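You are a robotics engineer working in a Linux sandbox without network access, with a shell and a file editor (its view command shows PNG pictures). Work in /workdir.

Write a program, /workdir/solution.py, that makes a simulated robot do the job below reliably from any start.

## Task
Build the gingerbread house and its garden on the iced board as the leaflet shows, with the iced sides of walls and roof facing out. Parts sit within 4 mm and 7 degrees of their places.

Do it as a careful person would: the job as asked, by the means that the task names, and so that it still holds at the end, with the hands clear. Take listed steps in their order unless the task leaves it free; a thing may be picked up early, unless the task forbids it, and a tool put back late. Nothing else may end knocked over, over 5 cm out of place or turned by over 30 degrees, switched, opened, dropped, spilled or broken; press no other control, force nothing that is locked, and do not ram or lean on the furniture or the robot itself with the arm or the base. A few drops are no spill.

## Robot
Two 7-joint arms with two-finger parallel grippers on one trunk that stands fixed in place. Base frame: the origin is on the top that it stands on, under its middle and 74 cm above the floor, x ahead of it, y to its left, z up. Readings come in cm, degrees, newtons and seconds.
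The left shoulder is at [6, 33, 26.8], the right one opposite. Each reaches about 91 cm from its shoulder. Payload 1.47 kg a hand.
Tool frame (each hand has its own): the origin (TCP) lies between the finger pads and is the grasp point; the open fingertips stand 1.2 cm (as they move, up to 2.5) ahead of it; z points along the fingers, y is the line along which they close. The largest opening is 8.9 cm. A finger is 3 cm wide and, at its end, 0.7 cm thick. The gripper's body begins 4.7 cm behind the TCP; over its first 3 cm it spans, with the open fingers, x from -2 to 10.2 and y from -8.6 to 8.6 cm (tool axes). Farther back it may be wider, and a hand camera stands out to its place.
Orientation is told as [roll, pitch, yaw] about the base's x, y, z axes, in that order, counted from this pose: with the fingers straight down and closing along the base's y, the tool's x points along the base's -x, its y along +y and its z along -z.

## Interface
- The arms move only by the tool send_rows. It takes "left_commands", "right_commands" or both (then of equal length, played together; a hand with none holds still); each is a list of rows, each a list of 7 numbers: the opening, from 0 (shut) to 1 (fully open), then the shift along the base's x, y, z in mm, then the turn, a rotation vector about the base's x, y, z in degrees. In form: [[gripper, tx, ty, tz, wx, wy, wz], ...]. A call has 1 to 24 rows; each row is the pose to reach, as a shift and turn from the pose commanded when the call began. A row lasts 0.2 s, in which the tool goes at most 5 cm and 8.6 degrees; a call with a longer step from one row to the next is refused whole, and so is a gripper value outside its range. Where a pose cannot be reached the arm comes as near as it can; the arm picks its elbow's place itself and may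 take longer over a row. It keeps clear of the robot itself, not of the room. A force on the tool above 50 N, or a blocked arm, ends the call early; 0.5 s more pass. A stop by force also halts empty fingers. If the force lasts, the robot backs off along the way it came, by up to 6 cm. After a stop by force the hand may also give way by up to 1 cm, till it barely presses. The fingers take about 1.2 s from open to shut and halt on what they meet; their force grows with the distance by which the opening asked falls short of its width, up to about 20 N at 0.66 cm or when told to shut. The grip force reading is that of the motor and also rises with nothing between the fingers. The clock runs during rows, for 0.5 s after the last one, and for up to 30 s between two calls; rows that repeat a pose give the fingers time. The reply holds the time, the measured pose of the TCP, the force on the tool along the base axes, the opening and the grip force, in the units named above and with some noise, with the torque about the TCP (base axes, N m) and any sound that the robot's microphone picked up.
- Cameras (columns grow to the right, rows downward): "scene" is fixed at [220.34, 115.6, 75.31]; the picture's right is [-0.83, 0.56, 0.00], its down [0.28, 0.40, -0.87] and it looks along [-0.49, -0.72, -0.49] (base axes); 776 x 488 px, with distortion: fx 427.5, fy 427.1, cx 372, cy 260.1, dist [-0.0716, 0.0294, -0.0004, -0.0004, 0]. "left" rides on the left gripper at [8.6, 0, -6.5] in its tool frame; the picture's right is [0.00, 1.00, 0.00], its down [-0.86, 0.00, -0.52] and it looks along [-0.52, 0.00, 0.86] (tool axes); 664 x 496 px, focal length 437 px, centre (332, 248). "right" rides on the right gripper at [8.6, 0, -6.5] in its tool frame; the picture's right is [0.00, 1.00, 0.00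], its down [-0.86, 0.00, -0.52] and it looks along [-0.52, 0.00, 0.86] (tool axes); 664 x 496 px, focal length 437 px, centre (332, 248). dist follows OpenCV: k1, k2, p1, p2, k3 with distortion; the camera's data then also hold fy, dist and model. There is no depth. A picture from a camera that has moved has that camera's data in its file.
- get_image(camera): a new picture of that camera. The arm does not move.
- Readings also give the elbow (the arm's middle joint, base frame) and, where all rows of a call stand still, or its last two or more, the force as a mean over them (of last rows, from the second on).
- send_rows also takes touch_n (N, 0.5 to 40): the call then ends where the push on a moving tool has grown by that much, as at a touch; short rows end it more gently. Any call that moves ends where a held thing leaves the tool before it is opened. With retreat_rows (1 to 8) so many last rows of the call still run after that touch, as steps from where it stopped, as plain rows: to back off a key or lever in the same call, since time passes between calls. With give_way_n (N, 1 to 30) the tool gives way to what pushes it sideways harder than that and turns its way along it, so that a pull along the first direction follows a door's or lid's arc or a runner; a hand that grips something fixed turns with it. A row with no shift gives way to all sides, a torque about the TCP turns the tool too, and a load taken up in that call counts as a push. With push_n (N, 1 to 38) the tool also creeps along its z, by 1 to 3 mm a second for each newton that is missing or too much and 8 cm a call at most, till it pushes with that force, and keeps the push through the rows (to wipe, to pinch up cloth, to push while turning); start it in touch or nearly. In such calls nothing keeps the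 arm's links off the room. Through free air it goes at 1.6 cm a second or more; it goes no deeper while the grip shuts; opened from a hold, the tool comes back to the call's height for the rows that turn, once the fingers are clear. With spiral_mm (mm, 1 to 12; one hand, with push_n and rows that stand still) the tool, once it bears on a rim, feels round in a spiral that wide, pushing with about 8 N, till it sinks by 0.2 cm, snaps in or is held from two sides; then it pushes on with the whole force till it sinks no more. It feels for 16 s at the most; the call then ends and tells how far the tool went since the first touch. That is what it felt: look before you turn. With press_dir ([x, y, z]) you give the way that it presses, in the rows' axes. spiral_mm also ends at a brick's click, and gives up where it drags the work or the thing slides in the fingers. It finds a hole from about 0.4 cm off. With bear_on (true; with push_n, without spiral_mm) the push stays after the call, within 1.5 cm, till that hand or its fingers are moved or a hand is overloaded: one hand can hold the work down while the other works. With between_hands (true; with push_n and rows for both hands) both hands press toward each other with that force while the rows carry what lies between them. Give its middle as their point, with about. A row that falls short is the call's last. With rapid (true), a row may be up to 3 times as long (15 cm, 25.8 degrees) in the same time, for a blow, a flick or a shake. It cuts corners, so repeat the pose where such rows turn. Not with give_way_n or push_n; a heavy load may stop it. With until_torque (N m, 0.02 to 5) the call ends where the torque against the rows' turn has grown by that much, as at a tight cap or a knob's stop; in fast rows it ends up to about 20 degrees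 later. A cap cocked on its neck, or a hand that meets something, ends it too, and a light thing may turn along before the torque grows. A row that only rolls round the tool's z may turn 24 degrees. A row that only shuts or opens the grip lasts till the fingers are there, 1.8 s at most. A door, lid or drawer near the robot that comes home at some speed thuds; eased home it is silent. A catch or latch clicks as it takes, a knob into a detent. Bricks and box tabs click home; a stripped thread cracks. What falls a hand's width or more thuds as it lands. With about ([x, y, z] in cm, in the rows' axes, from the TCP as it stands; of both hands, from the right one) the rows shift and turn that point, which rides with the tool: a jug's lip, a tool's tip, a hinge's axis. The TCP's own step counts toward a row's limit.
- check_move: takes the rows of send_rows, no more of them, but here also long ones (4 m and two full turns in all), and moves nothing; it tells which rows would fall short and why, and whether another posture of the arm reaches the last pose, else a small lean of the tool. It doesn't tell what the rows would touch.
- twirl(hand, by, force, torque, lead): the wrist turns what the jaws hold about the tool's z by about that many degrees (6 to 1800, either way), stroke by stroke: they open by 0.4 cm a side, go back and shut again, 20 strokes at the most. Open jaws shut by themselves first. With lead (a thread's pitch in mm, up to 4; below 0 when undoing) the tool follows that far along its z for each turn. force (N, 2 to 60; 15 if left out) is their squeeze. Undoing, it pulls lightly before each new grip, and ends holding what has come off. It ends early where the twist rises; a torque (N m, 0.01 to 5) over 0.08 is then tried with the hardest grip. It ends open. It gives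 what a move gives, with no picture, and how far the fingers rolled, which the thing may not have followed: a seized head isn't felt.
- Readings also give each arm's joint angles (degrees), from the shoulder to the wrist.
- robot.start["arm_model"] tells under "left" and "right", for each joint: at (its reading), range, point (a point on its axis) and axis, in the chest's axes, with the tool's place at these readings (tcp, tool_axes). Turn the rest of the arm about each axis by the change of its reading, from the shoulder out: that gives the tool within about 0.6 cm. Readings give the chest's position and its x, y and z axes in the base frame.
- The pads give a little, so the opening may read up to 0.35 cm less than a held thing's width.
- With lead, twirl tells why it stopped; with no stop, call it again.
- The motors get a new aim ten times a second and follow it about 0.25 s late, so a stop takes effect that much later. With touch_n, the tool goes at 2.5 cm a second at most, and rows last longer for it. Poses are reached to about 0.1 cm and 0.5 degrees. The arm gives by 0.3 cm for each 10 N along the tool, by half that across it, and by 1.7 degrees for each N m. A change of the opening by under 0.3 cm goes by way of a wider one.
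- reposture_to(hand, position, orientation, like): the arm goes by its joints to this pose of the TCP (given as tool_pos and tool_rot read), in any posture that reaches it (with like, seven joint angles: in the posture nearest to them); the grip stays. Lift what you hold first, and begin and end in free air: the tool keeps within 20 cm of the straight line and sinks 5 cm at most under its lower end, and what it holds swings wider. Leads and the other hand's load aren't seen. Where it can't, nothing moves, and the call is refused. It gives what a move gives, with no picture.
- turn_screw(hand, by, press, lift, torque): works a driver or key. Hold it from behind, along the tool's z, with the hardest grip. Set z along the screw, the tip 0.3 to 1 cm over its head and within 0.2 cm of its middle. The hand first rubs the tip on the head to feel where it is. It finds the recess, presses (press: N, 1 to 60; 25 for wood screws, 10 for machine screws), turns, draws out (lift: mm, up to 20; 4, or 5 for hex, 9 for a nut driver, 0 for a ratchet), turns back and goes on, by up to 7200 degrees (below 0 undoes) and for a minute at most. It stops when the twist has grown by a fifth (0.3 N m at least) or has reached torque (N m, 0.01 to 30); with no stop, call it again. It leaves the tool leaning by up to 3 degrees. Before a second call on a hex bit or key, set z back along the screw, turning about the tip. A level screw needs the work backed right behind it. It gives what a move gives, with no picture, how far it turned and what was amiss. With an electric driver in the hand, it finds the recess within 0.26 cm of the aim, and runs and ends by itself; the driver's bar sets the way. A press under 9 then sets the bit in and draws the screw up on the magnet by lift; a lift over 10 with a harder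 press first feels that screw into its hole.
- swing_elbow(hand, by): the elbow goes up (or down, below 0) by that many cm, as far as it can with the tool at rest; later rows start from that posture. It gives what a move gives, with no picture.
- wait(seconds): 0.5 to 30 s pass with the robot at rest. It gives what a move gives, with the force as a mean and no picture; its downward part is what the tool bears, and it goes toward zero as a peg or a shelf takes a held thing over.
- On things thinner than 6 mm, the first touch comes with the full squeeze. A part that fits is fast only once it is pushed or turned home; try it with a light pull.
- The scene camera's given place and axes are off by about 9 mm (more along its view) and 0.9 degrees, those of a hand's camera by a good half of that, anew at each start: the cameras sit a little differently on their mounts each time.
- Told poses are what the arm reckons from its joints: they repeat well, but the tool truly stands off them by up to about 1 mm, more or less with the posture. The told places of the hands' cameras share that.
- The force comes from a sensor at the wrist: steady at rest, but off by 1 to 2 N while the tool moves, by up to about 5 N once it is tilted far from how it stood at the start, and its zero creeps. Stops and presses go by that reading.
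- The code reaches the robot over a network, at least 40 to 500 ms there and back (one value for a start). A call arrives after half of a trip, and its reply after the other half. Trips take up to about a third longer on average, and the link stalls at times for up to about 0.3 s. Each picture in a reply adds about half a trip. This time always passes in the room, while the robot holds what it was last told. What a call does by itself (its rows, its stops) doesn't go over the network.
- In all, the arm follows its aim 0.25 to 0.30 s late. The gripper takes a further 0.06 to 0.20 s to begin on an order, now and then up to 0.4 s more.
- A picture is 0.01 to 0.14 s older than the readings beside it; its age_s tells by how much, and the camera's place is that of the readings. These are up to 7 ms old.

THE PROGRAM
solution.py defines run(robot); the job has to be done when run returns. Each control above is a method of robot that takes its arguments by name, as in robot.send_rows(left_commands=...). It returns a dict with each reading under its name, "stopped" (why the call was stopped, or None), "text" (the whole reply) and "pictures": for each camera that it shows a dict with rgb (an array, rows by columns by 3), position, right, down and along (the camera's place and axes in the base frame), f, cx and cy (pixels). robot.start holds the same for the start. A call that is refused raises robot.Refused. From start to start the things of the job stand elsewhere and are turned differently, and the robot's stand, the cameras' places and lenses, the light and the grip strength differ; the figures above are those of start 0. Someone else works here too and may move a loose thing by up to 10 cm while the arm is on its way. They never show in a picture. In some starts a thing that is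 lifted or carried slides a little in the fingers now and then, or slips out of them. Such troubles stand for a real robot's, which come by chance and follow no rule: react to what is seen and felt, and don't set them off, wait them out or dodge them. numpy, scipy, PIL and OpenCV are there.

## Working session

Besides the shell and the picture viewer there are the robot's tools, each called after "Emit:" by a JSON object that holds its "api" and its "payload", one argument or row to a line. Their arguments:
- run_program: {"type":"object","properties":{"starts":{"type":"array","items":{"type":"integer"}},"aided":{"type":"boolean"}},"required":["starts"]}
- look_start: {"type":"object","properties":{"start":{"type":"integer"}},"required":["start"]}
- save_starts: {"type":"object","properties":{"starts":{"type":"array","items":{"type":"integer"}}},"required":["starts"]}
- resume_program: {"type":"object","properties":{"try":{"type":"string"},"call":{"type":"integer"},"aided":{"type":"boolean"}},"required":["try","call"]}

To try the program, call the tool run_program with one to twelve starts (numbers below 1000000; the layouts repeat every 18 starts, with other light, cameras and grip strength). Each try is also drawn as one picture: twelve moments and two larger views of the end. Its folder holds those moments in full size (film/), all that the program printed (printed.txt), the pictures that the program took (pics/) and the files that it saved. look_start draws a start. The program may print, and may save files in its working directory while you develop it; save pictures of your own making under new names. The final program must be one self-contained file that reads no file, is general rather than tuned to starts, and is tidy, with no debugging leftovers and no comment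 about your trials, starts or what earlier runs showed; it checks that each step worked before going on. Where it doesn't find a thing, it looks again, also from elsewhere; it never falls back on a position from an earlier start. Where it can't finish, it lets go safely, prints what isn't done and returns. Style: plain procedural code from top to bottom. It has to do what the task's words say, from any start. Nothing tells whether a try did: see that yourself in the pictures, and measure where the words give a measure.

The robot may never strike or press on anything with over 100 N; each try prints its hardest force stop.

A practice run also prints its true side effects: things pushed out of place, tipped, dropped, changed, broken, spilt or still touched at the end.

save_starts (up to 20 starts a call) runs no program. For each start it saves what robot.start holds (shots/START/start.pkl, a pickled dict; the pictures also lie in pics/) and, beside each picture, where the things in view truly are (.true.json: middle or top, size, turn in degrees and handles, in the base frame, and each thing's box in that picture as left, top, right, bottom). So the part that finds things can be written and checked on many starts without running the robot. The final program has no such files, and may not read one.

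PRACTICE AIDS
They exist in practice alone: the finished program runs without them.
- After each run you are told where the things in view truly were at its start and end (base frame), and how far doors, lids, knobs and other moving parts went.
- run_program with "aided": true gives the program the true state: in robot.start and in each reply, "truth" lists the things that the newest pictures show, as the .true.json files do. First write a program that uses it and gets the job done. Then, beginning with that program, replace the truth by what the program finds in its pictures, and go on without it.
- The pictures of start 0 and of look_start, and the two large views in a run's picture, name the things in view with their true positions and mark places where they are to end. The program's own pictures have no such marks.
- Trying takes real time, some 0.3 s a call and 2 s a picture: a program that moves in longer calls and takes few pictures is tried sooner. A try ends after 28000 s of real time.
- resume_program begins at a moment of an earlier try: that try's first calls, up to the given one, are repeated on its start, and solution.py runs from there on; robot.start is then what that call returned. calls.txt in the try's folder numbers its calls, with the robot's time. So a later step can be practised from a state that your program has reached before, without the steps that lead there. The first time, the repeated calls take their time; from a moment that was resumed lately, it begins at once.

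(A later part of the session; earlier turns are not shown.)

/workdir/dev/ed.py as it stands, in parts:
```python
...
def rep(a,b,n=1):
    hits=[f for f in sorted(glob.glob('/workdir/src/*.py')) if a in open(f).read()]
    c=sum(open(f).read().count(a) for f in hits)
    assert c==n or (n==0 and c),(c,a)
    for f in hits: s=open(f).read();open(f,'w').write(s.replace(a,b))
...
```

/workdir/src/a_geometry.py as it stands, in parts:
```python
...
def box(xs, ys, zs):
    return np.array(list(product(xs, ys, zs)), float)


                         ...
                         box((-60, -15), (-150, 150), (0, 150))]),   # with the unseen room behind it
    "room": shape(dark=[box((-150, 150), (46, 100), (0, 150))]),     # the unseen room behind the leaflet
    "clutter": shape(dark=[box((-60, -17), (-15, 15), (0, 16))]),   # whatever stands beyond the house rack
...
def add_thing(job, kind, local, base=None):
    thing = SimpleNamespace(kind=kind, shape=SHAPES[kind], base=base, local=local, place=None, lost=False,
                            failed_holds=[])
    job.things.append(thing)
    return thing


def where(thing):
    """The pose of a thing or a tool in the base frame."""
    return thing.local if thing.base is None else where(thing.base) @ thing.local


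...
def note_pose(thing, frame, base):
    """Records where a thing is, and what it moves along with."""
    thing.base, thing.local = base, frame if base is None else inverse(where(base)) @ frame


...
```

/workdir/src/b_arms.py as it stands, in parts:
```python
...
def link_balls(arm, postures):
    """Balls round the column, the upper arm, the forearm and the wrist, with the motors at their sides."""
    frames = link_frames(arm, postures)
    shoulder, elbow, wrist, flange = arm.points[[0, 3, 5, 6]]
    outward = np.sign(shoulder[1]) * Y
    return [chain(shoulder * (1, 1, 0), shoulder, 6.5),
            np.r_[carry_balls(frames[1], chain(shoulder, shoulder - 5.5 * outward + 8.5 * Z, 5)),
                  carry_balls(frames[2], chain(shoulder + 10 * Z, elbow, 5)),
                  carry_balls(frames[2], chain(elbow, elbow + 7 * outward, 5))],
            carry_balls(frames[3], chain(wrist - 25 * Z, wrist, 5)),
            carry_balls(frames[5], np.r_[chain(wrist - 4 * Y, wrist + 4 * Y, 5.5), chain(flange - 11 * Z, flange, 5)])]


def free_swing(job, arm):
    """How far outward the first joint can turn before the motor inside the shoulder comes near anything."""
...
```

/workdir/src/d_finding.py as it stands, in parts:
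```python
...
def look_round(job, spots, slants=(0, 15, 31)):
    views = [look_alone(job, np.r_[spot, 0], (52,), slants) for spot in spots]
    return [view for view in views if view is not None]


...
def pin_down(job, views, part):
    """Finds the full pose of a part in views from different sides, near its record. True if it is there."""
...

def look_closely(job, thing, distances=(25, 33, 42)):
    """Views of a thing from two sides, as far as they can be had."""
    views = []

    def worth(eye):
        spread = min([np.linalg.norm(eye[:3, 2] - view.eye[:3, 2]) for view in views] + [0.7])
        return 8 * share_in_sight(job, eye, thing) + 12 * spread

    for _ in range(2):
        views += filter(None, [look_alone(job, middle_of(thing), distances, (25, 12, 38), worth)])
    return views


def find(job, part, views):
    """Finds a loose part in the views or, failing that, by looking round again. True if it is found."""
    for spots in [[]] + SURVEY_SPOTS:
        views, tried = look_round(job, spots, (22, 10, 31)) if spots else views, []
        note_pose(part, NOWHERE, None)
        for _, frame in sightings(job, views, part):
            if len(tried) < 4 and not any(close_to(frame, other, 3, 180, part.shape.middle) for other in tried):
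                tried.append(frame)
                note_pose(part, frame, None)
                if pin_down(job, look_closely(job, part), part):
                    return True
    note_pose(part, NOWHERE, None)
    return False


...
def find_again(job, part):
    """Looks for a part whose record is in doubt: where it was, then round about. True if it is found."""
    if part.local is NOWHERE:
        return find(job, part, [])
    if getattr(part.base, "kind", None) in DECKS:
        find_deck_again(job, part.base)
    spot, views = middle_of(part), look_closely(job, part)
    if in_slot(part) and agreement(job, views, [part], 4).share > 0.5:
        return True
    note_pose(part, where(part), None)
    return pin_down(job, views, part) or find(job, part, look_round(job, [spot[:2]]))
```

```bash
cd /workdir && cat dev/ed.py; cat dev/t9.py; cat dev/t10.py; ls runs | tail -20; ls keep
```

```text
import glob
def rep(a,b,n=1):
    hits=[f for f in sorted(glob.glob('/workdir/src/*.py')) if a in open(f).read()]
    c=sum(open(f).read().count(a) for f in hits)
    assert c==n or (n==0 and c),(c,a)
    for f in hits: s=open(f).read();open(f,'w').write(s.replace(a,b))
def func(name,new):
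    import re
    for f in sorted(glob.glob('/workdir/src/*.py')):
        s=open(f).read();m=re.search(r'^def '+name+r'\(.*?(?=\n\n\n|\n?\Z)',s,re.S|re.M)
        if m:
            new=new.strip('\n');open(f,'w').write(s[:m.start()]+new+s[m.end()+(0 if new else 3):]);return
    raise KeyError(name)
exec(open('dev/off.py').read())
import json,re
LEAF=[(26,3.4,89.5),(28.4,-2.8,86.5),(27.6,-1.6,95),(27.2,-4.4,92),(27.2,3.2,93.5),(27.4,-2.2,90),(32.8,28.4,94),(27.6,-2.8,92),(31.2,-21.4,132),(27.6,-2.8,87.5),(28.4,-.8,92),(26.4,.8,88),(26.4,-2.6,85.5),(26.6,-4.8,85.5),(29.2,-4.5,90.5),(26.8,2.1,87.5),(26.8,0,84),(27.2,-3.6,88)]
def truth_job(n):
    d=pickle.load(open(f'shots/{n}/start.pkl','rb'));job=mkjob(d);job.large={}
    L=open('v/summ.txt').read().split('== ')[n+1].split('\n')[1:]
    T=[]
    for l in L:
        m=re.match(r'\s*(.*?) (\[.*?\]) \[.*?\] (\S+) (\S+) (\[.*?\])',l)
        if m: T.append((m[1],np.array(eval(m[2])),float(m[3]),float(m[4]),eval(m[5])))
    g=lambda name:[t for t in T if t[0]==name]
    P=lambda t:pose(t[1]*(1,1,0))@turn(Z,t[2])
    job.trunk=add_thing(job,'trunk',np.eye(4))
    for k,F in(('board',P(g('iced board')[0])),('house rack',P(g('gable with window')[0])@shift(7,-9)),('garden rack',P(g('red door cookie')[0])@shift(-3.5,-2))):
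        job.large[k]=r=add_thing(job,k,F)
        for part,*s in PACKED.get(k,[]): add_thing(job,part,pose(s),r)
    job.board=job.large['board'];add_thing(job,'clutter',where(job.large['house rack']))
    job.large['leaflet']=add_thing(job,'leaflet',shift(*LEAF[n][:2])@turn(Z,LEAF[n][2]))
    for a in job.arms: a.swing=free_swing(job,a)
    for k,name in(('chimney','chimney cookie'),('cane','candy cane')):
        for t in g(name):
            att=turn(Z,t[2])@(np.eye(4) if t[3]<10 else turn(Y,90) if k=='chimney' and 3<t[4][1]<4 else turn(X,90))
            add_thing(job,k,resting(SHAPES[k],t[1],att,ground(job,t[1])))
    return job
if __name__=='__main__':
  for n in map(int,sys.argv[1:]):
    job=truth_job(n);out=[];t0=time.time()
    for s in leaflet_steps():
        part=[p for p in job.things if p.kind==s.kind and p.place is None][0]
        t=time.time();m=plan_move(job,part,s)
        out.append(f"{s.kind[:2]+s.kind[-3:]}:"+(f"{m.arm.hand[0]}{m.hold.cost:.1f}/{m.cost:.1f}/{m.total:.1f}" if m else 'NONE'))
        note_pose(part,where(job.board)@s.poses[0],job.board);part.place=s
    print(n,round(time.time()-t0),' '.join(out))
exec(open('dev/t9.py').read().split("if __name__")[0])
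def built(n,upto='cane'):
    job=truth_job(n)
    for a in job.arms: a.swing=free_swing(job,a)
    for s in leaflet_steps():
        if s.kind==upto: break
        part=[p for p in job.things if p.kind==s.kind and p.place is None][0]
        note_pose(part,where(job.board)@s.poses[0],job.board);part.place=s
    return job
def topview(job,label):
    im=np.full((250,400,3),200,np.uint8);f=lambda P:np.c_[200-P[:,1]*3,235-P[:,0]*3].round().astype(np.int32)
    col=dict(white=(255,255,255),wood=(230,170,100),dark=(90,90,90),brown=(140,70,10),candy=(255,0,0),green=(0,130,0),red=(150,0,0),purple=(130,0,200),orange=(255,120,0))
    for t in job.things:
        for p in t.shape.pieces: cv2.fillConvexPoly(im,cv2.convexHull(f(carry(where(t),p.corners))),(170,190,255) if t.kind=='leaflet' else col[p.colour])
    for a in job.arms: cv2.circle(im,tuple(f(a.points[:1])[0].tolist()),19,(0,0,0),1)
    return im
if __name__=='__main__':
  for n in map(int,sys.argv[1:]):
    job=built(n);out=[]
    for s in [s for s in leaflet_steps() if s.kind=='cane']:
        for _ in range(4):
            t=time.time();m=next(filter(None,(plan_way(job,c,[s]) for c in job.things if c.kind=='cane' and c.place is None)),None)
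            if m is None: out.append(f'NONE {time.time()-t:.0f}s');break
            out.append(f"{m.arm.hand[0]} w{m.hold.width:.0f} c{m.hold.cost} t{m.total:.1f}>{m.spot.base[:1]}{'' if m.spot.lift else '_'} {time.time()-t:.0f}s")
            m.part.base,m.part.local=job.large[m.spot.base],m.target
            if m.spot is s: m.part.place=s;out.append('|');break
    print(n,' '.join(out),flush=True)
029_start33
030_start33
031_start20
031_start30
032_start18
032_start19
032_start22
032_start23
032_start27
032_start31
032_start39
032_start44
033_start56
033_start60
033_start61
033_start64
033_start65
033_start68
033_start69
033_start71
src_032
src_033
```

```bash
cd /workdir && python3 - <<'E'
exec(open('dev/ed.py').read())
rep('box((-150, 150), (46, 100), (0, 150))','box((-150, 150), (42, 100), (0, 150))')
rep('shoulder - 5.5 * outward + 8.5 * Z','shoulder - 6.7 * outward + 8 * Z')
rep('''def look_closely(job, thing, distances=(25, 33, 42)):''','''def look_closely(job, thing, distances=(25, 33, 42), slants=(25, 12, 38)):''')
rep('distances, (25, 12, 38), worth)','distances, slants, worth)')
E
sed -i "s/    for a in job.arms: a.swing=free_swing(job,a)\n    for k,name/XX/" dev/t9.py
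python3 - <<'E'
s=open('/workdir/dev/t9.py').read()
s=s.replace("    for a in job.arms: a.swing=free_swing(job,a)\n","    add_thing(job,'room',np.eye(4),job.large['leaflet'])\n    for a in job.arms: a.swing=free_swing(job,a)\n")
open('/workdir/dev/t9.py','w').write(s)
E
export OMP_NUM_THREADS=1; (python3 dev/t9.py 0 1 2 3 4 5 6 7 8 > /tmp/a.txt 2>&1; python3 dev/t10.py 5 8 6 >> /tmp/a.txt 2>&1) & (python3 dev/t9.py 9 10 11 12 13 14 15 16 17 > /tmp/b.txt 2>&1; python3 dev/t10.py 9 15 >> /tmp/b.txt 2>&1); wait; cat /tmp/a.txt /tmp/b.txt
```

```text
0 8 bable:r0.0/0.0/1.0 waall:r0.0/0.0/0.8 waall:r0.0/0.0/0.8 frble:r0.0/0.0/0.7 dooor:l1.5/1.5/2.7 rooof:r0.0/0.2/1.3 rooof:l0.0/3.6/4.2 chney:NONE troot:l0.0/0.0/0.8 troot:l0.0/0.0/1.0 trtip:l0.0/1.5/2.6 trtip:l0.0/1.5/3.0 caane:NONE caane:NONE orrop:l0.0/1.2/2.0 purop:l0.0/1.2/1.9 purop:l0.0/1.2/1.9 orrop:l0.0/1.2/3.4
1 8 bable:r0.0/0.0/1.1 waall:r0.5/0.5/1.0 waall:r0.0/0.0/0.9 frble:r0.0/0.0/0.8 dooor:l1.0/1.0/1.6 rooof:r0.5/0.7/2.0 rooof:l0.0/3.6/4.4 chney:l0.5/0.5/1.3 troot:l0.0/0.0/0.7 troot:l0.0/0.0/0.8 trtip:l0.0/1.5/2.5 trtip:l0.0/1.5/2.4 caane:NONE caane:NONE orrop:l0.0/1.2/1.8 purop:l0.0/1.2/2.1 purop:l0.0/1.2/2.1 orrop:l0.0/1.2/1.7
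2 8 bable:r1.0/1.0/2.3 waall:r0.0/0.0/0.8 waall:r0.0/0.0/1.2 frble:r0.0/0.0/1.5 dooor:l1.0/1.0/2.0 rooof:r0.0/0.2/1.0 rooof:r0.5/4.1/5.1 chney:l0.5/0.5/1.2 troot:r0.0/0.0/0.8 troot:l0.0/0.0/0.7 trtip:r0.0/1.5/2.2 trtip:l0.0/1.5/2.5 caane:NONE caane:NONE orrop:l0.0/1.2/2.2 purop:l0.0/1.2/2.1 purop:l0.0/1.2/1.8 orrop:l0.0/1.2/1.8
3 7 bable:r0.0/0.0/0.8 waall:r0.0/0.0/0.8 waall:r0.0/0.0/0.7 frble:r0.0/0.0/0.9 dooor:l1.0/1.0/1.7 rooof:r0.0/0.2/1.1 rooof:l0.5/4.1/5.1 chney:NONE troot:r0.0/0.0/0.9 troot:l0.0/0.0/0.7 trtip:r0.0/1.5/2.2 trtip:l0.0/1.5/2.4 caane:NONE caane:NONE orrop:l0.0/1.2/2.0 purop:l0.0/1.2/2.2 purop:l0.0/1.2/2.1 orrop:l0.0/1.2/1.8
4 8 bable:r0.5/0.5/1.7 waall:r0.0/0.0/0.8 waall:r0.0/0.0/0.9 frble:r0.0/0.0/1.0 dooor:l1.0/1.0/1.9 rooof:r0.0/0.2/1.0 rooof:r0.5/4.1/5.2 chney:l0.3/0.3/1.1 troot:r0.0/0.0/0.9 troot:l0.0/0.0/0.8 trtip:r0.0/1.5/2.2 trtip:r0.0/1.5/2.7 caane:NONE caane:NONE orrop:l0.0/1.2/2.2 purop:l0.0/1.2/2.1 purop:l0.0/1.2/1.9 orrop:l0.0/1.2/2.0
5 8 bable:r0.0/0.0/1.1 waall:r0.0/0.0/1.1 waall:r0.0/0.0/1.0 frble:r1.0/1.0/1.9 dooor:l1.0/1.0/1.7 rooof:r0.5/0.7/1.9 rooof:l0.0/3.6/4.9 chney:l0.0/0.0/0.9 troot:r0.0/0.0/0.8 troot:l0.0/0.0/0.8 trtip:r0.0/1.5/2.3 trtip:l0.0/1.5/2.5 caane:NONE caane:NONE orrop:l0.0/1.2/1.8 purop:l0.0/1.2/2.1 purop:l0.0/1.2/2.1 orrop:l0.0/1.2/1.7
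6 7 bable:l0.0/0.0/0.8 waall:r0.0/0.0/1.2 waall:NONE frble:NONE dooor:l1.0/1.0/1.5 rooof:l0.0/0.2/1.1 rooof:l0.0/3.6/4.1 chney:NONE troot:l0.0/0.0/0.8 troot:l0.0/0.0/0.9 trtip:l0.0/1.5/2.3 trtip:l0.0/1.5/2.6 caane:NONE caane:l1.0/1.0/4.2 orrop:l0.0/1.2/2.1 purop:l0.0/1.2/2.1 purop:l0.0/1.2/2.1 orrop:l0.0/1.2/2.1
7 7 bable:r0.0/0.0/0.9 waall:r0.0/0.0/0.9 waall:r0.0/0.0/0.8 frble:r1.0/1.0/1.8 dooor:l1.0/1.0/1.8 rooof:r0.0/0.2/1.1 rooof:l0.5/4.1/5.1 chney:l0.0/0.0/0.6 troot:l0.0/0.0/0.9 troot:NONE trtip:r0.0/1.5/2.3 trtip:l0.0/1.5/2.4 caane:NONE caane:NONE orrop:l0.0/1.2/1.8 purop:l0.0/1.2/2.2 purop:l0.0/1.2/2.1 orrop:l0.0/1.2/1.8
8 9 bable:r0.0/0.0/0.9 waall:r1.0/1.0/2.7 waall:r0.0/0.0/0.8 frble:r0.0/0.0/0.8 dooor:r1.5/1.5/2.4 rooof:r0.0/0.2/1.1 rooof:r0.5/4.1/4.5 chney:r0.5/0.5/1.1 troot:l0.0/0.0/0.9 troot:r0.0/0.0/0.9 trtip:l0.0/1.5/2.7 trtip:r0.0/1.5/2.3 caane:NONE caane:NONE orrop:r0.0/1.2/1.8 purop:l0.0/1.2/2.1 purop:r0.0/1.2/1.9 orrop:l0.0/1.2/5.0
5 l w1 c0.5 t6.5>g_ 47s l w1 c0.2 t3.3>g 8s l w1 c0.0 t0.7>b 0s | l w1 c0.2 t1.5>g 7s l w1 c0.0 t1.1>b 0s |
8 l w1 c1.0 t5.5>g 9s l w1 c0.5 t4.2>b 0s | l w1 c0.0 t7.1>g_ 75s l w1 c0.6 t3.5>g 11s l w1 c0.5 t2.5>b 0s |
6 l w1 c0.6 t1.6>g 8s l w1 c0.5 t1.5>b 0s | l w1 c1.0 t4.2>b 0s |
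9 8 bable:r0.5/0.5/1.9 waall:r0.0/0.0/1.5 waall:r0.0/0.0/0.9 frble:r0.0/0.0/1.1 dooor:l1.0/1.0/1.8 rooof:r0.5/0.7/1.8 rooof:l0.5/4.1/5.1 chney:l0.5/0.5/1.8 troot:l0.0/0.0/0.7 troot:l0.0/0.0/0.8 trtip:r0.0/1.5/2.5 trtip:l0.0/1.5/2.4 caane:NONE caane:NONE orrop:l0.0/1.2/1.8 purop:l0.0/1.2/2.2 purop:l0.0/1.2/2.1 orrop:l0.0/1.2/1.8
10 7 bable:r0.5/0.5/1.9 waall:r0.0/0.0/1.0 waall:r0.0/0.0/1.0 frble:r0.5/0.5/1.5 dooor:l1.5/1.5/2.3 rooof:r0.0/0.2/1.1 rooof:l0.0/3.6/4.9 chney:l2.0/3.1/5.5 troot:l0.0/0.0/0.9 troot:l0.5/0.5/1.5 trtip:l0.0/1.5/2.7 trtip:l0.0/1.5/2.5 caane:NONE caane:NONE orrop:l0.0/1.2/1.8 purop:l0.0/1.2/1.9 purop:l0.0/1.2/1.8 orrop:l0.0/1.2/2.2
11 8 bable:r0.0/0.0/1.0 waall:r0.0/0.0/1.2 waall:r0.0/0.0/0.8 frble:r0.0/0.0/0.7 dooor:l1.0/1.0/2.1 rooof:r1.0/1.2/2.1 rooof:r0.0/3.6/4.6 chney:l0.0/0.2/1.1 troot:l0.0/0.0/1.0 troot:l0.0/0.0/1.0 trtip:l0.0/1.5/2.5 trtip:l0.0/1.5/2.8 caane:NONE caane:l0.6/1.3/2.9 orrop:l0.0/1.2/1.8 purop:l0.0/1.2/2.1 purop:l0.0/1.2/2.0 orrop:l0.0/1.2/2.0
12 9 bable:r0.0/0.0/1.7 waall:r1.0/1.0/2.3 waall:r0.0/0.0/1.5 frble:r0.5/0.5/1.4 dooor:l1.0/1.0/1.7 rooof:r0.5/0.7/1.7 rooof:l0.5/4.1/5.3 chney:l0.5/0.5/2.0 troot:r0.0/0.0/0.9 troot:l0.0/0.0/0.7 trtip:r0.0/1.5/2.4 trtip:l0.0/1.5/2.5 caane:NONE caane:NONE orrop:l0.0/1.2/2.0 purop:l0.0/1.2/2.2 purop:l0.0/1.2/2.1 orrop:l0.0/1.2/1.7
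13 8 bable:r0.0/0.0/1.6 waall:r0.0/0.0/1.8 waall:r0.5/0.5/1.7 frble:r0.0/0.0/1.3 dooor:l1.0/1.0/2.2 rooof:r0.5/3.1/4.1 rooof:l0.0/3.6/5.0 chney:l0.0/0.0/0.9 troot:l0.0/0.0/1.0 troot:l0.0/0.0/1.1 trtip:l0.0/1.5/2.5 trtip:r0.5/2.0/3.0 caane:NONE caane:l0.6/0.6/2.1 orrop:l0.0/1.2/1.9 purop:l0.0/1.2/2.1 purop:l0.0/1.2/2.1 orrop:l0.0/1.2/2.1
14 8 bable:r0.0/0.0/1.1 waall:r0.0/0.0/1.0 waall:r0.0/0.0/1.0 frble:r0.5/0.5/1.5 dooor:r1.5/1.5/2.5 rooof:r0.0/0.2/1.1 rooof:r0.5/4.1/4.8 chney:l2.3/2.3/4.1 troot:r0.0/0.0/0.6 troot:l0.0/0.0/0.7 trtip:r0.0/1.5/2.0 trtip:r0.0/1.5/2.1 caane:NONE caane:NONE orrop:r0.0/1.2/2.2 purop:r0.0/1.2/1.8 purop:l0.0/1.2/2.5 orrop:l0.0/1.2/2.2
15 8 bable:r0.0/0.0/0.8 waall:r0.0/0.0/0.7 waall:r0.0/0.0/0.9 frble:r0.0/0.0/1.0 dooor:l1.0/1.0/1.7 rooof:l0.5/0.7/1.7 rooof:l0.0/3.6/4.3 chney:l0.5/0.5/2.4 troot:l0.0/0.0/0.8 troot:l0.0/0.0/0.9 trtip:l0.0/1.5/2.5 trtip:l0.0/2.0/3.0 caane:NONE caane:NONE orrop:l0.0/1.2/1.8 purop:l0.0/1.2/2.2 purop:l0.0/1.2/1.8 orrop:l0.0/1.2/2.2
16 8 bable:r0.0/0.0/0.7 waall:r0.0/0.0/1.2 waall:r0.0/0.0/1.0 frble:r0.0/0.0/0.6 dooor:l1.0/1.0/2.1 rooof:r1.0/1.2/2.2 rooof:r0.5/4.1/5.1 chney:r0.5/0.5/1.5 troot:r0.0/0.0/0.8 troot:l0.0/0.0/1.2 trtip:r0.0/1.5/2.5 trtip:r0.0/1.5/2.8 caane:NONE caane:NONE orrop:l0.0/1.2/1.8 purop:l0.0/1.2/2.1 purop:l0.0/1.2/2.1 orrop:l0.0/1.2/2.2
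17 9 bable:r0.0/0.0/1.3 waall:r0.0/0.0/1.6 waall:r0.0/0.0/1.0 frble:r0.5/0.5/1.3 dooor:l1.0/1.0/2.2 rooof:r0.5/0.7/2.5 rooof:r0.0/3.6/5.0 chney:NONE troot:r0.0/0.0/1.0 troot:l0.0/0.0/1.7 trtip:l0.0/1.5/2.5 trtip:r0.0/1.5/2.9 caane:NONE caane:NONE orrop:l0.0/1.2/1.9 purop:l0.0/1.2/2.1 purop:l0.0/1.2/2.2 orrop:l0.0/1.2/2.4
9 l w1 c0.2 t1.5>g 8s l w1 c0.0 t0.7>b 0s | l w3 c1.0 t5.7>g 9s l w1 c0.0 t1.1>b 0s |
15 l w1 c0.6 t1.8>g 8s l w1 c0.0 t1.5>b 0s | l w1 c0.0 t6.0>g_ 47s l w1 c1.0 t7.1>b 0s |
```

```bash
cd /workdir && grep -n "pin_down\|find\|LOST\|leant\|blocked" runs/033_start60/log.txt | cut -c1-260 | head -50; cat dev/t36.py
```

```text
7:[45 85s/138 p13]     stop reposture_to left [30.08, 51.89, 38.71] [0.6, -0.5, -0.3] 8.88 0.00 None ['the left upper arm leant on something, up to 43 N']
8:[46 88s/142 p13]     stop reposture_to right [55.86, -33.06, 39.44] [-0.1, 0.5, 0.5] 8.88 0.10 None ['the left upper arm leant on something, up to 41 N']
16:[59 123s/211 p18] pin_down chimney False [55.03 27.18  3.85] [ 0. -0.  1.]  cpu 1.6
18:[63 131s/227 p20] pin_down chimney False [53.55 24.38  2.53] [0.88 0.09 0.46]  cpu 1.2
19:[65 136s/234 p20]     stop reposture_to left [31.37, 51.58, 38.76] [0.6, -0.1, -0.1] 8.88 0.10 stopped (left hand): the arm was blocked (upper arm on something outside) ['the left upper arm leant on something, up to 36 N']
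26:[88 173s/295 p29] pin_down chimney False [55.19 25.17  6.45] [0.08 0.14 0.99]  cpu 1.5
31:[108 211s/355 p37] pin_down chimney False [54.79 27.83  2.05] [-0. -0.  1.]  cpu 1.7
33:[112 219s/368 p39] pin_down chimney False [52.25 30.74  2.4 ] [0.27 0.4  0.87]  cpu 1.3
34:[112 219s/368 p39] find chimney LOST cpu 24.7
38:[116 228s/386 p41] pin_down cane True [33.53 56.68  0.49] [-0.  1. -0.]  cpu 2.8
42:[120 238s/403 p43] pin_down cane True [31.32 62.65  0.5 ] [-0.  1.  0.]  cpu 2.5
65:[160 302s/506 p50]     stop reposture_to left [30.11, 51.91, 38.78] [1.3, 0.1, 0.3] 2.09 0.10 stopped (left hand): the arm was blocked (upper arm on something outside) ['the left upper arm leant on something, up to 63 N']
66:[161 305s/509 p50]     stop reposture_to right [47.73, -43.19, 30.69] [0.0, 0.1, 0.1] 8.88 0.00 None ['the left upper arm leant on something, up to 22 N']
93:[216 388s/649 p61]     stop reposture_to left [30.03, 52.0, 38.8] [0.4, 0.0, -0.4] 2.09 0.00 None ['the left upper arm leant on something, up to 35 N']
101:[217 391s/653 p61]     stop reposture_to right [55.66, -32.86, 35.95] [-0.8, -0.2, -0.1] 2.09 0.10 None ['the left upper arm leant on something, up to 34 N']
102:[218 393s/655 p61]     stop reposture_to right [30.0, -51.98, 38.78] [-0.2, 0.1, 0.0] 2.09 0.00 None ['the left upper arm leant on something, up to 13 N']
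103:[219 396s/657 p61]     stop reposture_to left [50.91, 27.02, 39.1] [-0.3, -0.3, -0.2] 2.09 0.10 None ['the left upper arm leant on something, up to 5 N']
220:[443 742s/1195 p100]     stop reposture_to left [30.06, 51.98, 38.76] [0.2, 0.7, 0.7] 1.16 0.10 None ['the left upper arm leant on something, up to 34 N']
221:[444 744s/1197 p100]     stop reposture_to right [52.25, -53.8, 40.51] [-0.1, -0.4, -0.6] 2.09 0.10 None ['the left upper arm leant on something, up to 28 N']
227:[465 776s/1253 p109] pin_down chimney False [54.87 28.72  2.81] [-0.11  0.03  0.99]  cpu 1.3
232:[485 815s/1362 p117] pin_down chimney False [54.57 28.74  2.05] [-0. -0.  1.]  cpu 1.3
237:[489 823s/1385 p119] pin_down chimney False [51.   30.13  3.85] [-0.  0.  1.]  cpu 1.1
238:[489 823s/1385 p119] find chimney LOST cpu 17.8
239:[489 823s/1385 p119] find_again chimney False  cpu 17.8
241:[490 827s/1393 p119]     stop reposture_to left [31.33, 51.47, 38.9] [0.0, -0.1, 0.4] 1.16 0.00 stopped (left hand): the arm was blocked (upper arm on something outside) ['the left upper arm leant on something, up to 34 N']
247:[513 866s/1503 p128] pin_down chimney True [55.08 27.86  3.85] [-0. -0.  1.]  cpu 1.4
248:[513 866s/1503 p128] find_again chimney True  cpu 8.0
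374:[791 1329s/2817 p171]     stop reposture_to left [35.73, 66.68, 7.14] [-0.3, 1.5, 0.6] 2.37 0.10 None ['the left upper arm leant on something, up to 4 N']
exec(open('dev/off.py').read())
def reposture(job,arm,q,h=2): arm.posture=np.array(q);arm.local=tool_at(arm,q);job.stopped=False;job.n+=1;return True
def take_picture(job,arm): return SimpleNamespace(eye=where(arm)@arm.mount,arm=arm)
for r in ('032_start44','032_start18','029_start33','032_start23','032_start27'):
    D=loadrun(r);k=next(k for k,l in enumerate(D['log']) if l['name']=='reach_round');job=job_of(D['log'][k]['state']);job.n=0
    for p in job.things:
        if p.kind in('chimney','cane'):
            t=time.time();V=look_closely(job,p)
            print(r,p.kind,middle_of(p),[(v.arm.hand,v.eye[:3,3].round(),round(share_in_sight(job,v.eye,p),2)) for v in V],job.n,f'{time.time()-t:.0f}s')
            if p.kind=='chimney':
                m=plan_way(job,p,[s for s in leaflet_steps() if s.kind=='chimney']);make_way_for(job,m.arm,m.first+m.last);job.n=0
                print('   ',m.arm.hand,m.spot.name,travel(job,m.arm,m.first[0]),job.n,travel(job,m.arm,m.last[0]),job.n)
```

```bash
cd /workdir && python3 - <<'E'
exec(open('dev/ed.py').read())
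rep('''def find(job, part, views):''','''def track_down(job, part, views):
    """Pins a loose part down in close views. If they leave doubt, it adds views from lower down."""
    rough = where(part)
    if pin_down(job, views, part):
        return True
    note_pose(part, rough, None)
    return pin_down(job, views + look_closely(job, part, slants=(50, 42, 33)), part)


def find(job, part, views):''')
rep('if pin_down(job, look_closely(job, part), part):','if track_down(job, part, look_closely(job, part)):')
rep('return pin_down(job, views, part) or find(job, part, look_round(job, [spot[:2]]))','return track_down(job, part, views) or find(job, part, look_round(job, [spot[:2]]))')
E
for r in runs/02[3-9]* runs/03*; do [ -f $r/log.txt ] && grep -B6 -A14 "holding False\|left the tool" $r/log.txt | grep "holding False\|left the tool\|pin_down\|take \|=====" | cut -c1-200 | sed "s|^|${r#runs/} |"; done | head -90
```

```text
024_start14 [707 1274s/2830 p167] next_move ===== right candy cane right candy cane left w 0.96 0.00 0.00 0.97 gap 2.36 2.36 hover 2.20
024_start14 [719 1297s/2864 p169] take True 19.30 true-est [ 0.07 -0.05  0.02] y-31 t1
024_start14 [720 1301s/2871 p169]     stop reposture_to left [43.12, -2.72, 13.87] [-0.2, -0.1, 0.1] 0.53 0.20 stopped (left hand): the held thing left the tool 
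024_start14 [720 1301s/2871 p169] holding False 0.53 0.20
024_start14 [720 1301s/2871 p169] holding False 0.53 0.20
024_start14 [725 1316s/2898 p171] pin_down cane True [42.29  1.2   0.48] [ 0. -1. -0.] true-est [ 0.01 -0.2   0.02] y94 t90 cpu 2.1
024_start14 [725 1316s/2946 p171] next_move ===== right candy cane garden rack0 left w 8.00 1.50 4.22 5.27 gap 8.50 8.88 hover 1 cpu 41.1
024_start14 [737 1371s/3010 p173] take True 12.90 true-est [-0.07  0.05 -0.01] y94 t90
024_start14 [813 1511s/3256 p195] next_move ===== gumdrop 1 gumdrop 1 right w 1.80 0.00 1.20 2.20 gap 3.20 3.20 hover 2.20
024_start14 [826 1533s/3286 p197] take True 0.00 true-est [ 0.02 -0.17 -5.51] y91 t0
024_start14 [828 1535s/3289 p197] holding False 1.56 0.10
024_start14 [830 1538s/3292 p197] holding False 1.56 0.00
024_start14 [831 1538s/3293 p197]     stop reposture_to right [53.34, 13.05, 11.57] [-0.1, 0.2, -0.4] 1.56 0.00 stopped (right hand): the held thing left the tool 
024_start14 [836 1549s/3311 p199] pin_down orange gumdrop True [53.37 12.97  3.25] [ 0. -0.  1.] true-est [ 0.03 -0.07  0.05] y91 t0 cpu 1.2
024_start14 [836 1549s/3312 p199] next_move ===== gumdrop 1 gumdrop 1 right w 1.80 0.00 1.20 2.19 gap 3.20 3.20 hover 2.20 cpu 2.9
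024_start14 [848 1573s/3343 p201] take True 3.70 true-est [ 0.02 -0.06 -0.03] y91 t0
024_start14 [927 1710s/3595 p226] next_move ===== gumdrop 4 gumdrop 4 left w 1.80 0.00 1.20 2.14 gap 3.20 3.20 hover 2.20
024_start14 [940 1749s/3646 p228] take True 5.70 true-est [  3.4  -44.33  -7.12] y75 t0
024_start14 [941 1752s/3649 p228]     stop reposture_to left [56.39, -8.51, 9.62] [0.0, -0.5, -0.4] 1.52 0.10 stopped (left hand): the held thing left the tool 
024_start14 [943 1755s/3654 p228] holding False 1.52 0.10
024_start14 [945 1758s/3656 p228] holding False 1.52 0.10
024_start14 [950 1770s/3676 p230] pin_down orange gumdrop False [56.36 -8.64  0.9 ] [-0.  1. -0.] true-est [  0.34 -10.66   1.2 ] y75 t0
024_start14 [957 1787s/3703 p233] pin_down orange gumdrop True [57.57 17.88  2.7 ] [-0.  1. -0.] true-est [ -0.87 -37.18  -0.6 ] y75 t0 cpu 1.5
024_start14 [957 1787s/3711 p233] next_move ===== gumdrop 4 NONE cpu 12.8
024_start14 [961 1803s/3732 p235] pin_down orange gumdrop True [57.56 17.9   2.68] [-0.4  -0.92 -0.07] true-est [ -0.86 -37.2   -0.58] y75 t0 cpu 1.4
024_start14 [961 1803s/3739 p235] next_move ===== gumdrop 4 NONE cpu 9.4
024_start15 [1071 2166s/4359 p273] next_move ===== right candy cane right candy cane left w 0.96 1.50 4.22 8.13 gap 1.46 2.36 hover 2.20
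024_start15 [1082 2183s/4387 p275] take True 0.00 true-est [-1.3   1.01 -5.77] y57 t90
024_start15 [1082 2183s/4387 p275] holding False 0.47 0.00
024_start15 [1082 2183s/4387 p275] holding False 0.47 0.00
024_start15 [1083 2184s/4389 p275]     stop reposture_to left [45.63, 44.31, 10.55] [-0.8, 1.7, 0.1] 0.47 0.10 stopped (left hand): the held thing left the tool 
024_start15 [1087 2193s/4404 p277] pin_down cane True [44.82 46.49  2.31] [-0.  1.  0.] true-est [-0.02 -0.19 -0.01] y57 t90 cpu 1.7
024_start15 [1087 2193s/4404 p277] next_move ===== right candy cane right candy cane left w 0.96 1.50 3.67 7.59 gap 2.36 2.36 hover 2.20 cpu 3.0
024_start15 [1098 2218s/4441 p279] take True 18.90 true-est [-0.11  0.01 -0.09] y57 t90
024_start15 [1302 2642s/5128 p338] holding False 2.38 0.10
024_start15 [1304 2645s/5130 p338] holding False 2.38 0.00
024_start8 [585 1099s/2537 p125] next_move ===== gumdrop 2 gumdrop 2 left w 1.80 0.00 1.20 2.13 gap 3.20 2.30 hover 2.20
024_start8 [603 1132s/2580 p127] take True 1.00 true-est [ 16.77 -18.71  -7.15] y135 t0
024_start8 [605 1135s/2584 p127] holding False 1.56 0.10
024_start8 [607 1138s/2587 p127] holding False 1.56 0.00
024_start8 [608 1141s/2592 p127]     stop reposture_to left [32.83, 14.56, 11.68] [-1.2, 0.8, 0.1] 1.56 0.00 stopped (left hand): the held thing left the tool 
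024_start8 [612 1148s/2608 p129] pin_down purple gumdrop False [32.93 14.87  1.32] [-0.01  0.74  0.67] true-est [ 16.67 -18.97   0.78] y135 t0 cpu 1.3
024_start8 [618 1166s/2638 p132] pin_down purple gumdrop True [27.37 20.41  2.7 ] [-1.  0. -0.] true-est [ 22.23 -24.51  -0.6 ] y135 t0 cpu 1.7
024_start8 [618 1166s/2639 p132] next_move ===== gumdrop 2 gumdrop 2 right w 1.80 0.00 1.20 2.15 gap 3.20 2.30 hover 2.20 cpu 7.5
024_start8 [631 1197s/2674 p134] take True 5.90 true-est [ 25.32 -27.15  -7.07] y135 t0
026_start14 [421 721s/911 p96] next_move ===== left tree tip left tree tip right w 3.64 0.00 3.06 3.80 gap 5.04 5.04 hover 5.75 cpu 1.8
026_start14 [432 737s/930 p97] take True 9.50 true-est [ 0.02 -0.17 -0.03] y90 t0
026_start14 [433 739s/932 p97]     stop reposture_to right [47.92, -5.62, 12.38] [1.0, -2.1, -0.6] 3.37 0.10 stopped (right hand): the held thing left the tool 
026_start14 [435 741s/934 p97] holding False 3.43 0.00
026_start14 [439 746s/942 p99] pin_down tree tip False [45.7  -4.91  3.12] [-0. -0.  1.] true-est [1.1  0.91 1.88] y115 t0 cpu 1.1
026_start14 [461 779s/981 p109] pin_down tree tip False [46.   -7.9   3.13] [-0.  0.  1.] true-est [0.8  3.9  1.87] y115 t0
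026_start14 [475 803s/1009 p115] next_move ===== left tree tip NONE cpu 7.7
026_start15 [97 176s/243 p31] next_move ===== right tree foot right tree foot left w 3.64 0.00 0.00 0.63 gap 5.04 5.04 hover 2.20
026_start15 [107 194s/265 p32] take True 5.70 true-est [0.02 0.01 0.04] y90 t0
026_start15 [108 195s/268 p32]     stop reposture_to left [53.8, 15.43, 10.81] [0.0, 0.0, 0.0] 3.47 0.00 stopped (left hand): the held thing left the tool 
026_start15 [110 198s/271 p32] holding False 3.47 0.00
026_start15 [112 200s/273 p32] holding False 3.47 0.00
026_start15 [116 206s/284 p34] pin_down tree foot True [56.62 14.68  2.09] [0. 1. 0.] true-est [0.08 0.02 0.01] y63 t90 cpu 1.1
026_start15 [116 206s/285 p34] next_move ===== right tree foot NONE cpu 3.2
026_start15 [120 214s/296 p36] pin_down tree foot True [56.65 14.68  2.09] [0. 1. 0.] true-est [0.05 0.02 0.01] y63 t90 cpu 1.2
026_start15 [120 214s/298 p36] next_move ===== right tree foot NONE cpu 3.3
026_start15 [120 214s/298 p36] next_move ===== left tree tip left tree tip left w 3.64 0.00 1.06 2.58 gap 5.04 5.04 hover 5.75
026_start15 [130 235s/322 p37] take True 7.50 true-est [-0.1   0.09  0.01] y90 t0
026_start15 [131 237s/325 p37]     stop reposture_to left [50.4, 7.92, 14.68] [-1.7, -4.0, 0.0] 3.47 0.00 stopped (left hand): the held thing left the tool ['heard: thud']
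026_start15 [133 239s/327 p37] holding False 3.47 0.10
026_start15 [137 245s/338 p39] pin_down tree tip True [50.38 10.12  4.93] [0. 0. 1.] true-est [-0.08 -0.02  0.07] y134 t0 cpu 1.0
026_start15 [137 245s/338 p39] next_move ===== left tree tip left tree tip left w 3.64 0.00 0.00 0.87 gap 5.04 5.04 hover 5.75 cpu 2.3
026_start15 [148 262s/365 p41] take True 6.50 true-est [0.04 0.13 0.06] y134 t0
026_start8 [815 1313s/1551 p177] next_move ===== gumdrop 4 gumdrop 4 left w 1.80 0.00 1.20 4.88 gap 3.20 3.20 hover 2.20 cpu 4.4
026_start8 [829 1342s/1580 p179]     stop send_rows left [20.08, 27.33, 11.73] [-1.7, 1.2, -0.3] 1.52 0.00 stopped in row 6 (left hand): the held thing left the tool 
026_start8 [829 1342s/1580 p179] take True 0.00 true-est [ 29.39 -31.42  -7.2 ] y75 t0
026_start8 [831 1344s/1582 p179] holding False 1.56 0.00
026_start8 [833 1346s/1584 p179] holding False 1.56 0.00
026_start8 [838 1358s/1601 p181] pin_down orange gumdrop True [19.97 27.22  3.26] [0. 0. 1.] true-est [ 29.53 -31.32  -1.16] y75 t0 cpu 1.6
026_start8 [838 1358s/1605 p181] next_move ===== gumdrop 4 gumdrop 4 left w 1.80 0.00 1.20 4.92 gap 3.20 3.20 hover 2.20 cpu 9.4
027_start15 [341 499s/656 p21]     stop send_rows right [52.98, -31.08, 6.48] [-0.1, -0.2, 0.0] 0.51 0.20 stopped in row 1 (right hand): the held thing left the tool ['heard: crash']
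028_start17 [749 1232s/1749 p182] next_move ===== right candy cane garden rack1.2 left w 0.96 0.70 1.75 3.00 gap 2.36 2.36 hover 2.20 cpu 8.9
028_start17 [762 1261s/1778 p184]     stop send_rows left [61.45, 13.23, 8.91] [0.2, -0.4, 0.6] 0.44 0.00 stopped in row 6 (left hand): the held thing left the tool 
028_start17 [762 1261s/1778 p184] take True 0.00 true-est [ 1.51  1.39 -6.08] y-14 t90
028_start17 [762 1261s/1778 p184] holding False 0.44 0.00
028_start17 [762 1261s/1778 p184] holding False 0.44 0.00
028_start17 [766 1267s/1788 p186] pin_down cane True [63.86 14.25  0.5 ] [-0.  1.  0.] true-est [-0.06 -0.25  0.  ] y-14 t90 cpu 1.4
028_start17 [766 1267s/1788 p186] next_move ===== right candy cane right candy cane left w 0.96 0.20 0.20 2.04 gap 2.36 2.36 hover 2.20 cpu 2.7
028_start17 [777 1286s/1810 p188] take True 11.60 true-est [-0.11 -0.2  -0.03] y-14 t90
029_start21 [867 1233s/1940 p169] next_move ===== left candy cane left candy cane left w 0.96 0.50 0.50 1.56 gap 2.36 2.36 hover 2.20
029_start21 [877 1254s/1967 p170] take True 0.20 true-est [-1.72  0.95 -8.23] y119 t90
029_start21 [877 1254s/1967 p170] holding False 0.52 0.20
029_start21 [877 1254s/1967 p170] holding False 0.52 0.20
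029_start21 [878 1255s/1969 p170]     stop reposture_to left [38.53, 36.55, 14.36] [-1.2, -0.6, 0.9] 0.52 0.00 stopped (left hand): the held thing left the tool 
029_start21 [882 1260s/1979 p172] pin_down cane True [36.35 37.43  2.31] [-0.  1. -0.] true-est [ 0.05 -0.13 -0.01] y118 t90 cpu 1.8
```

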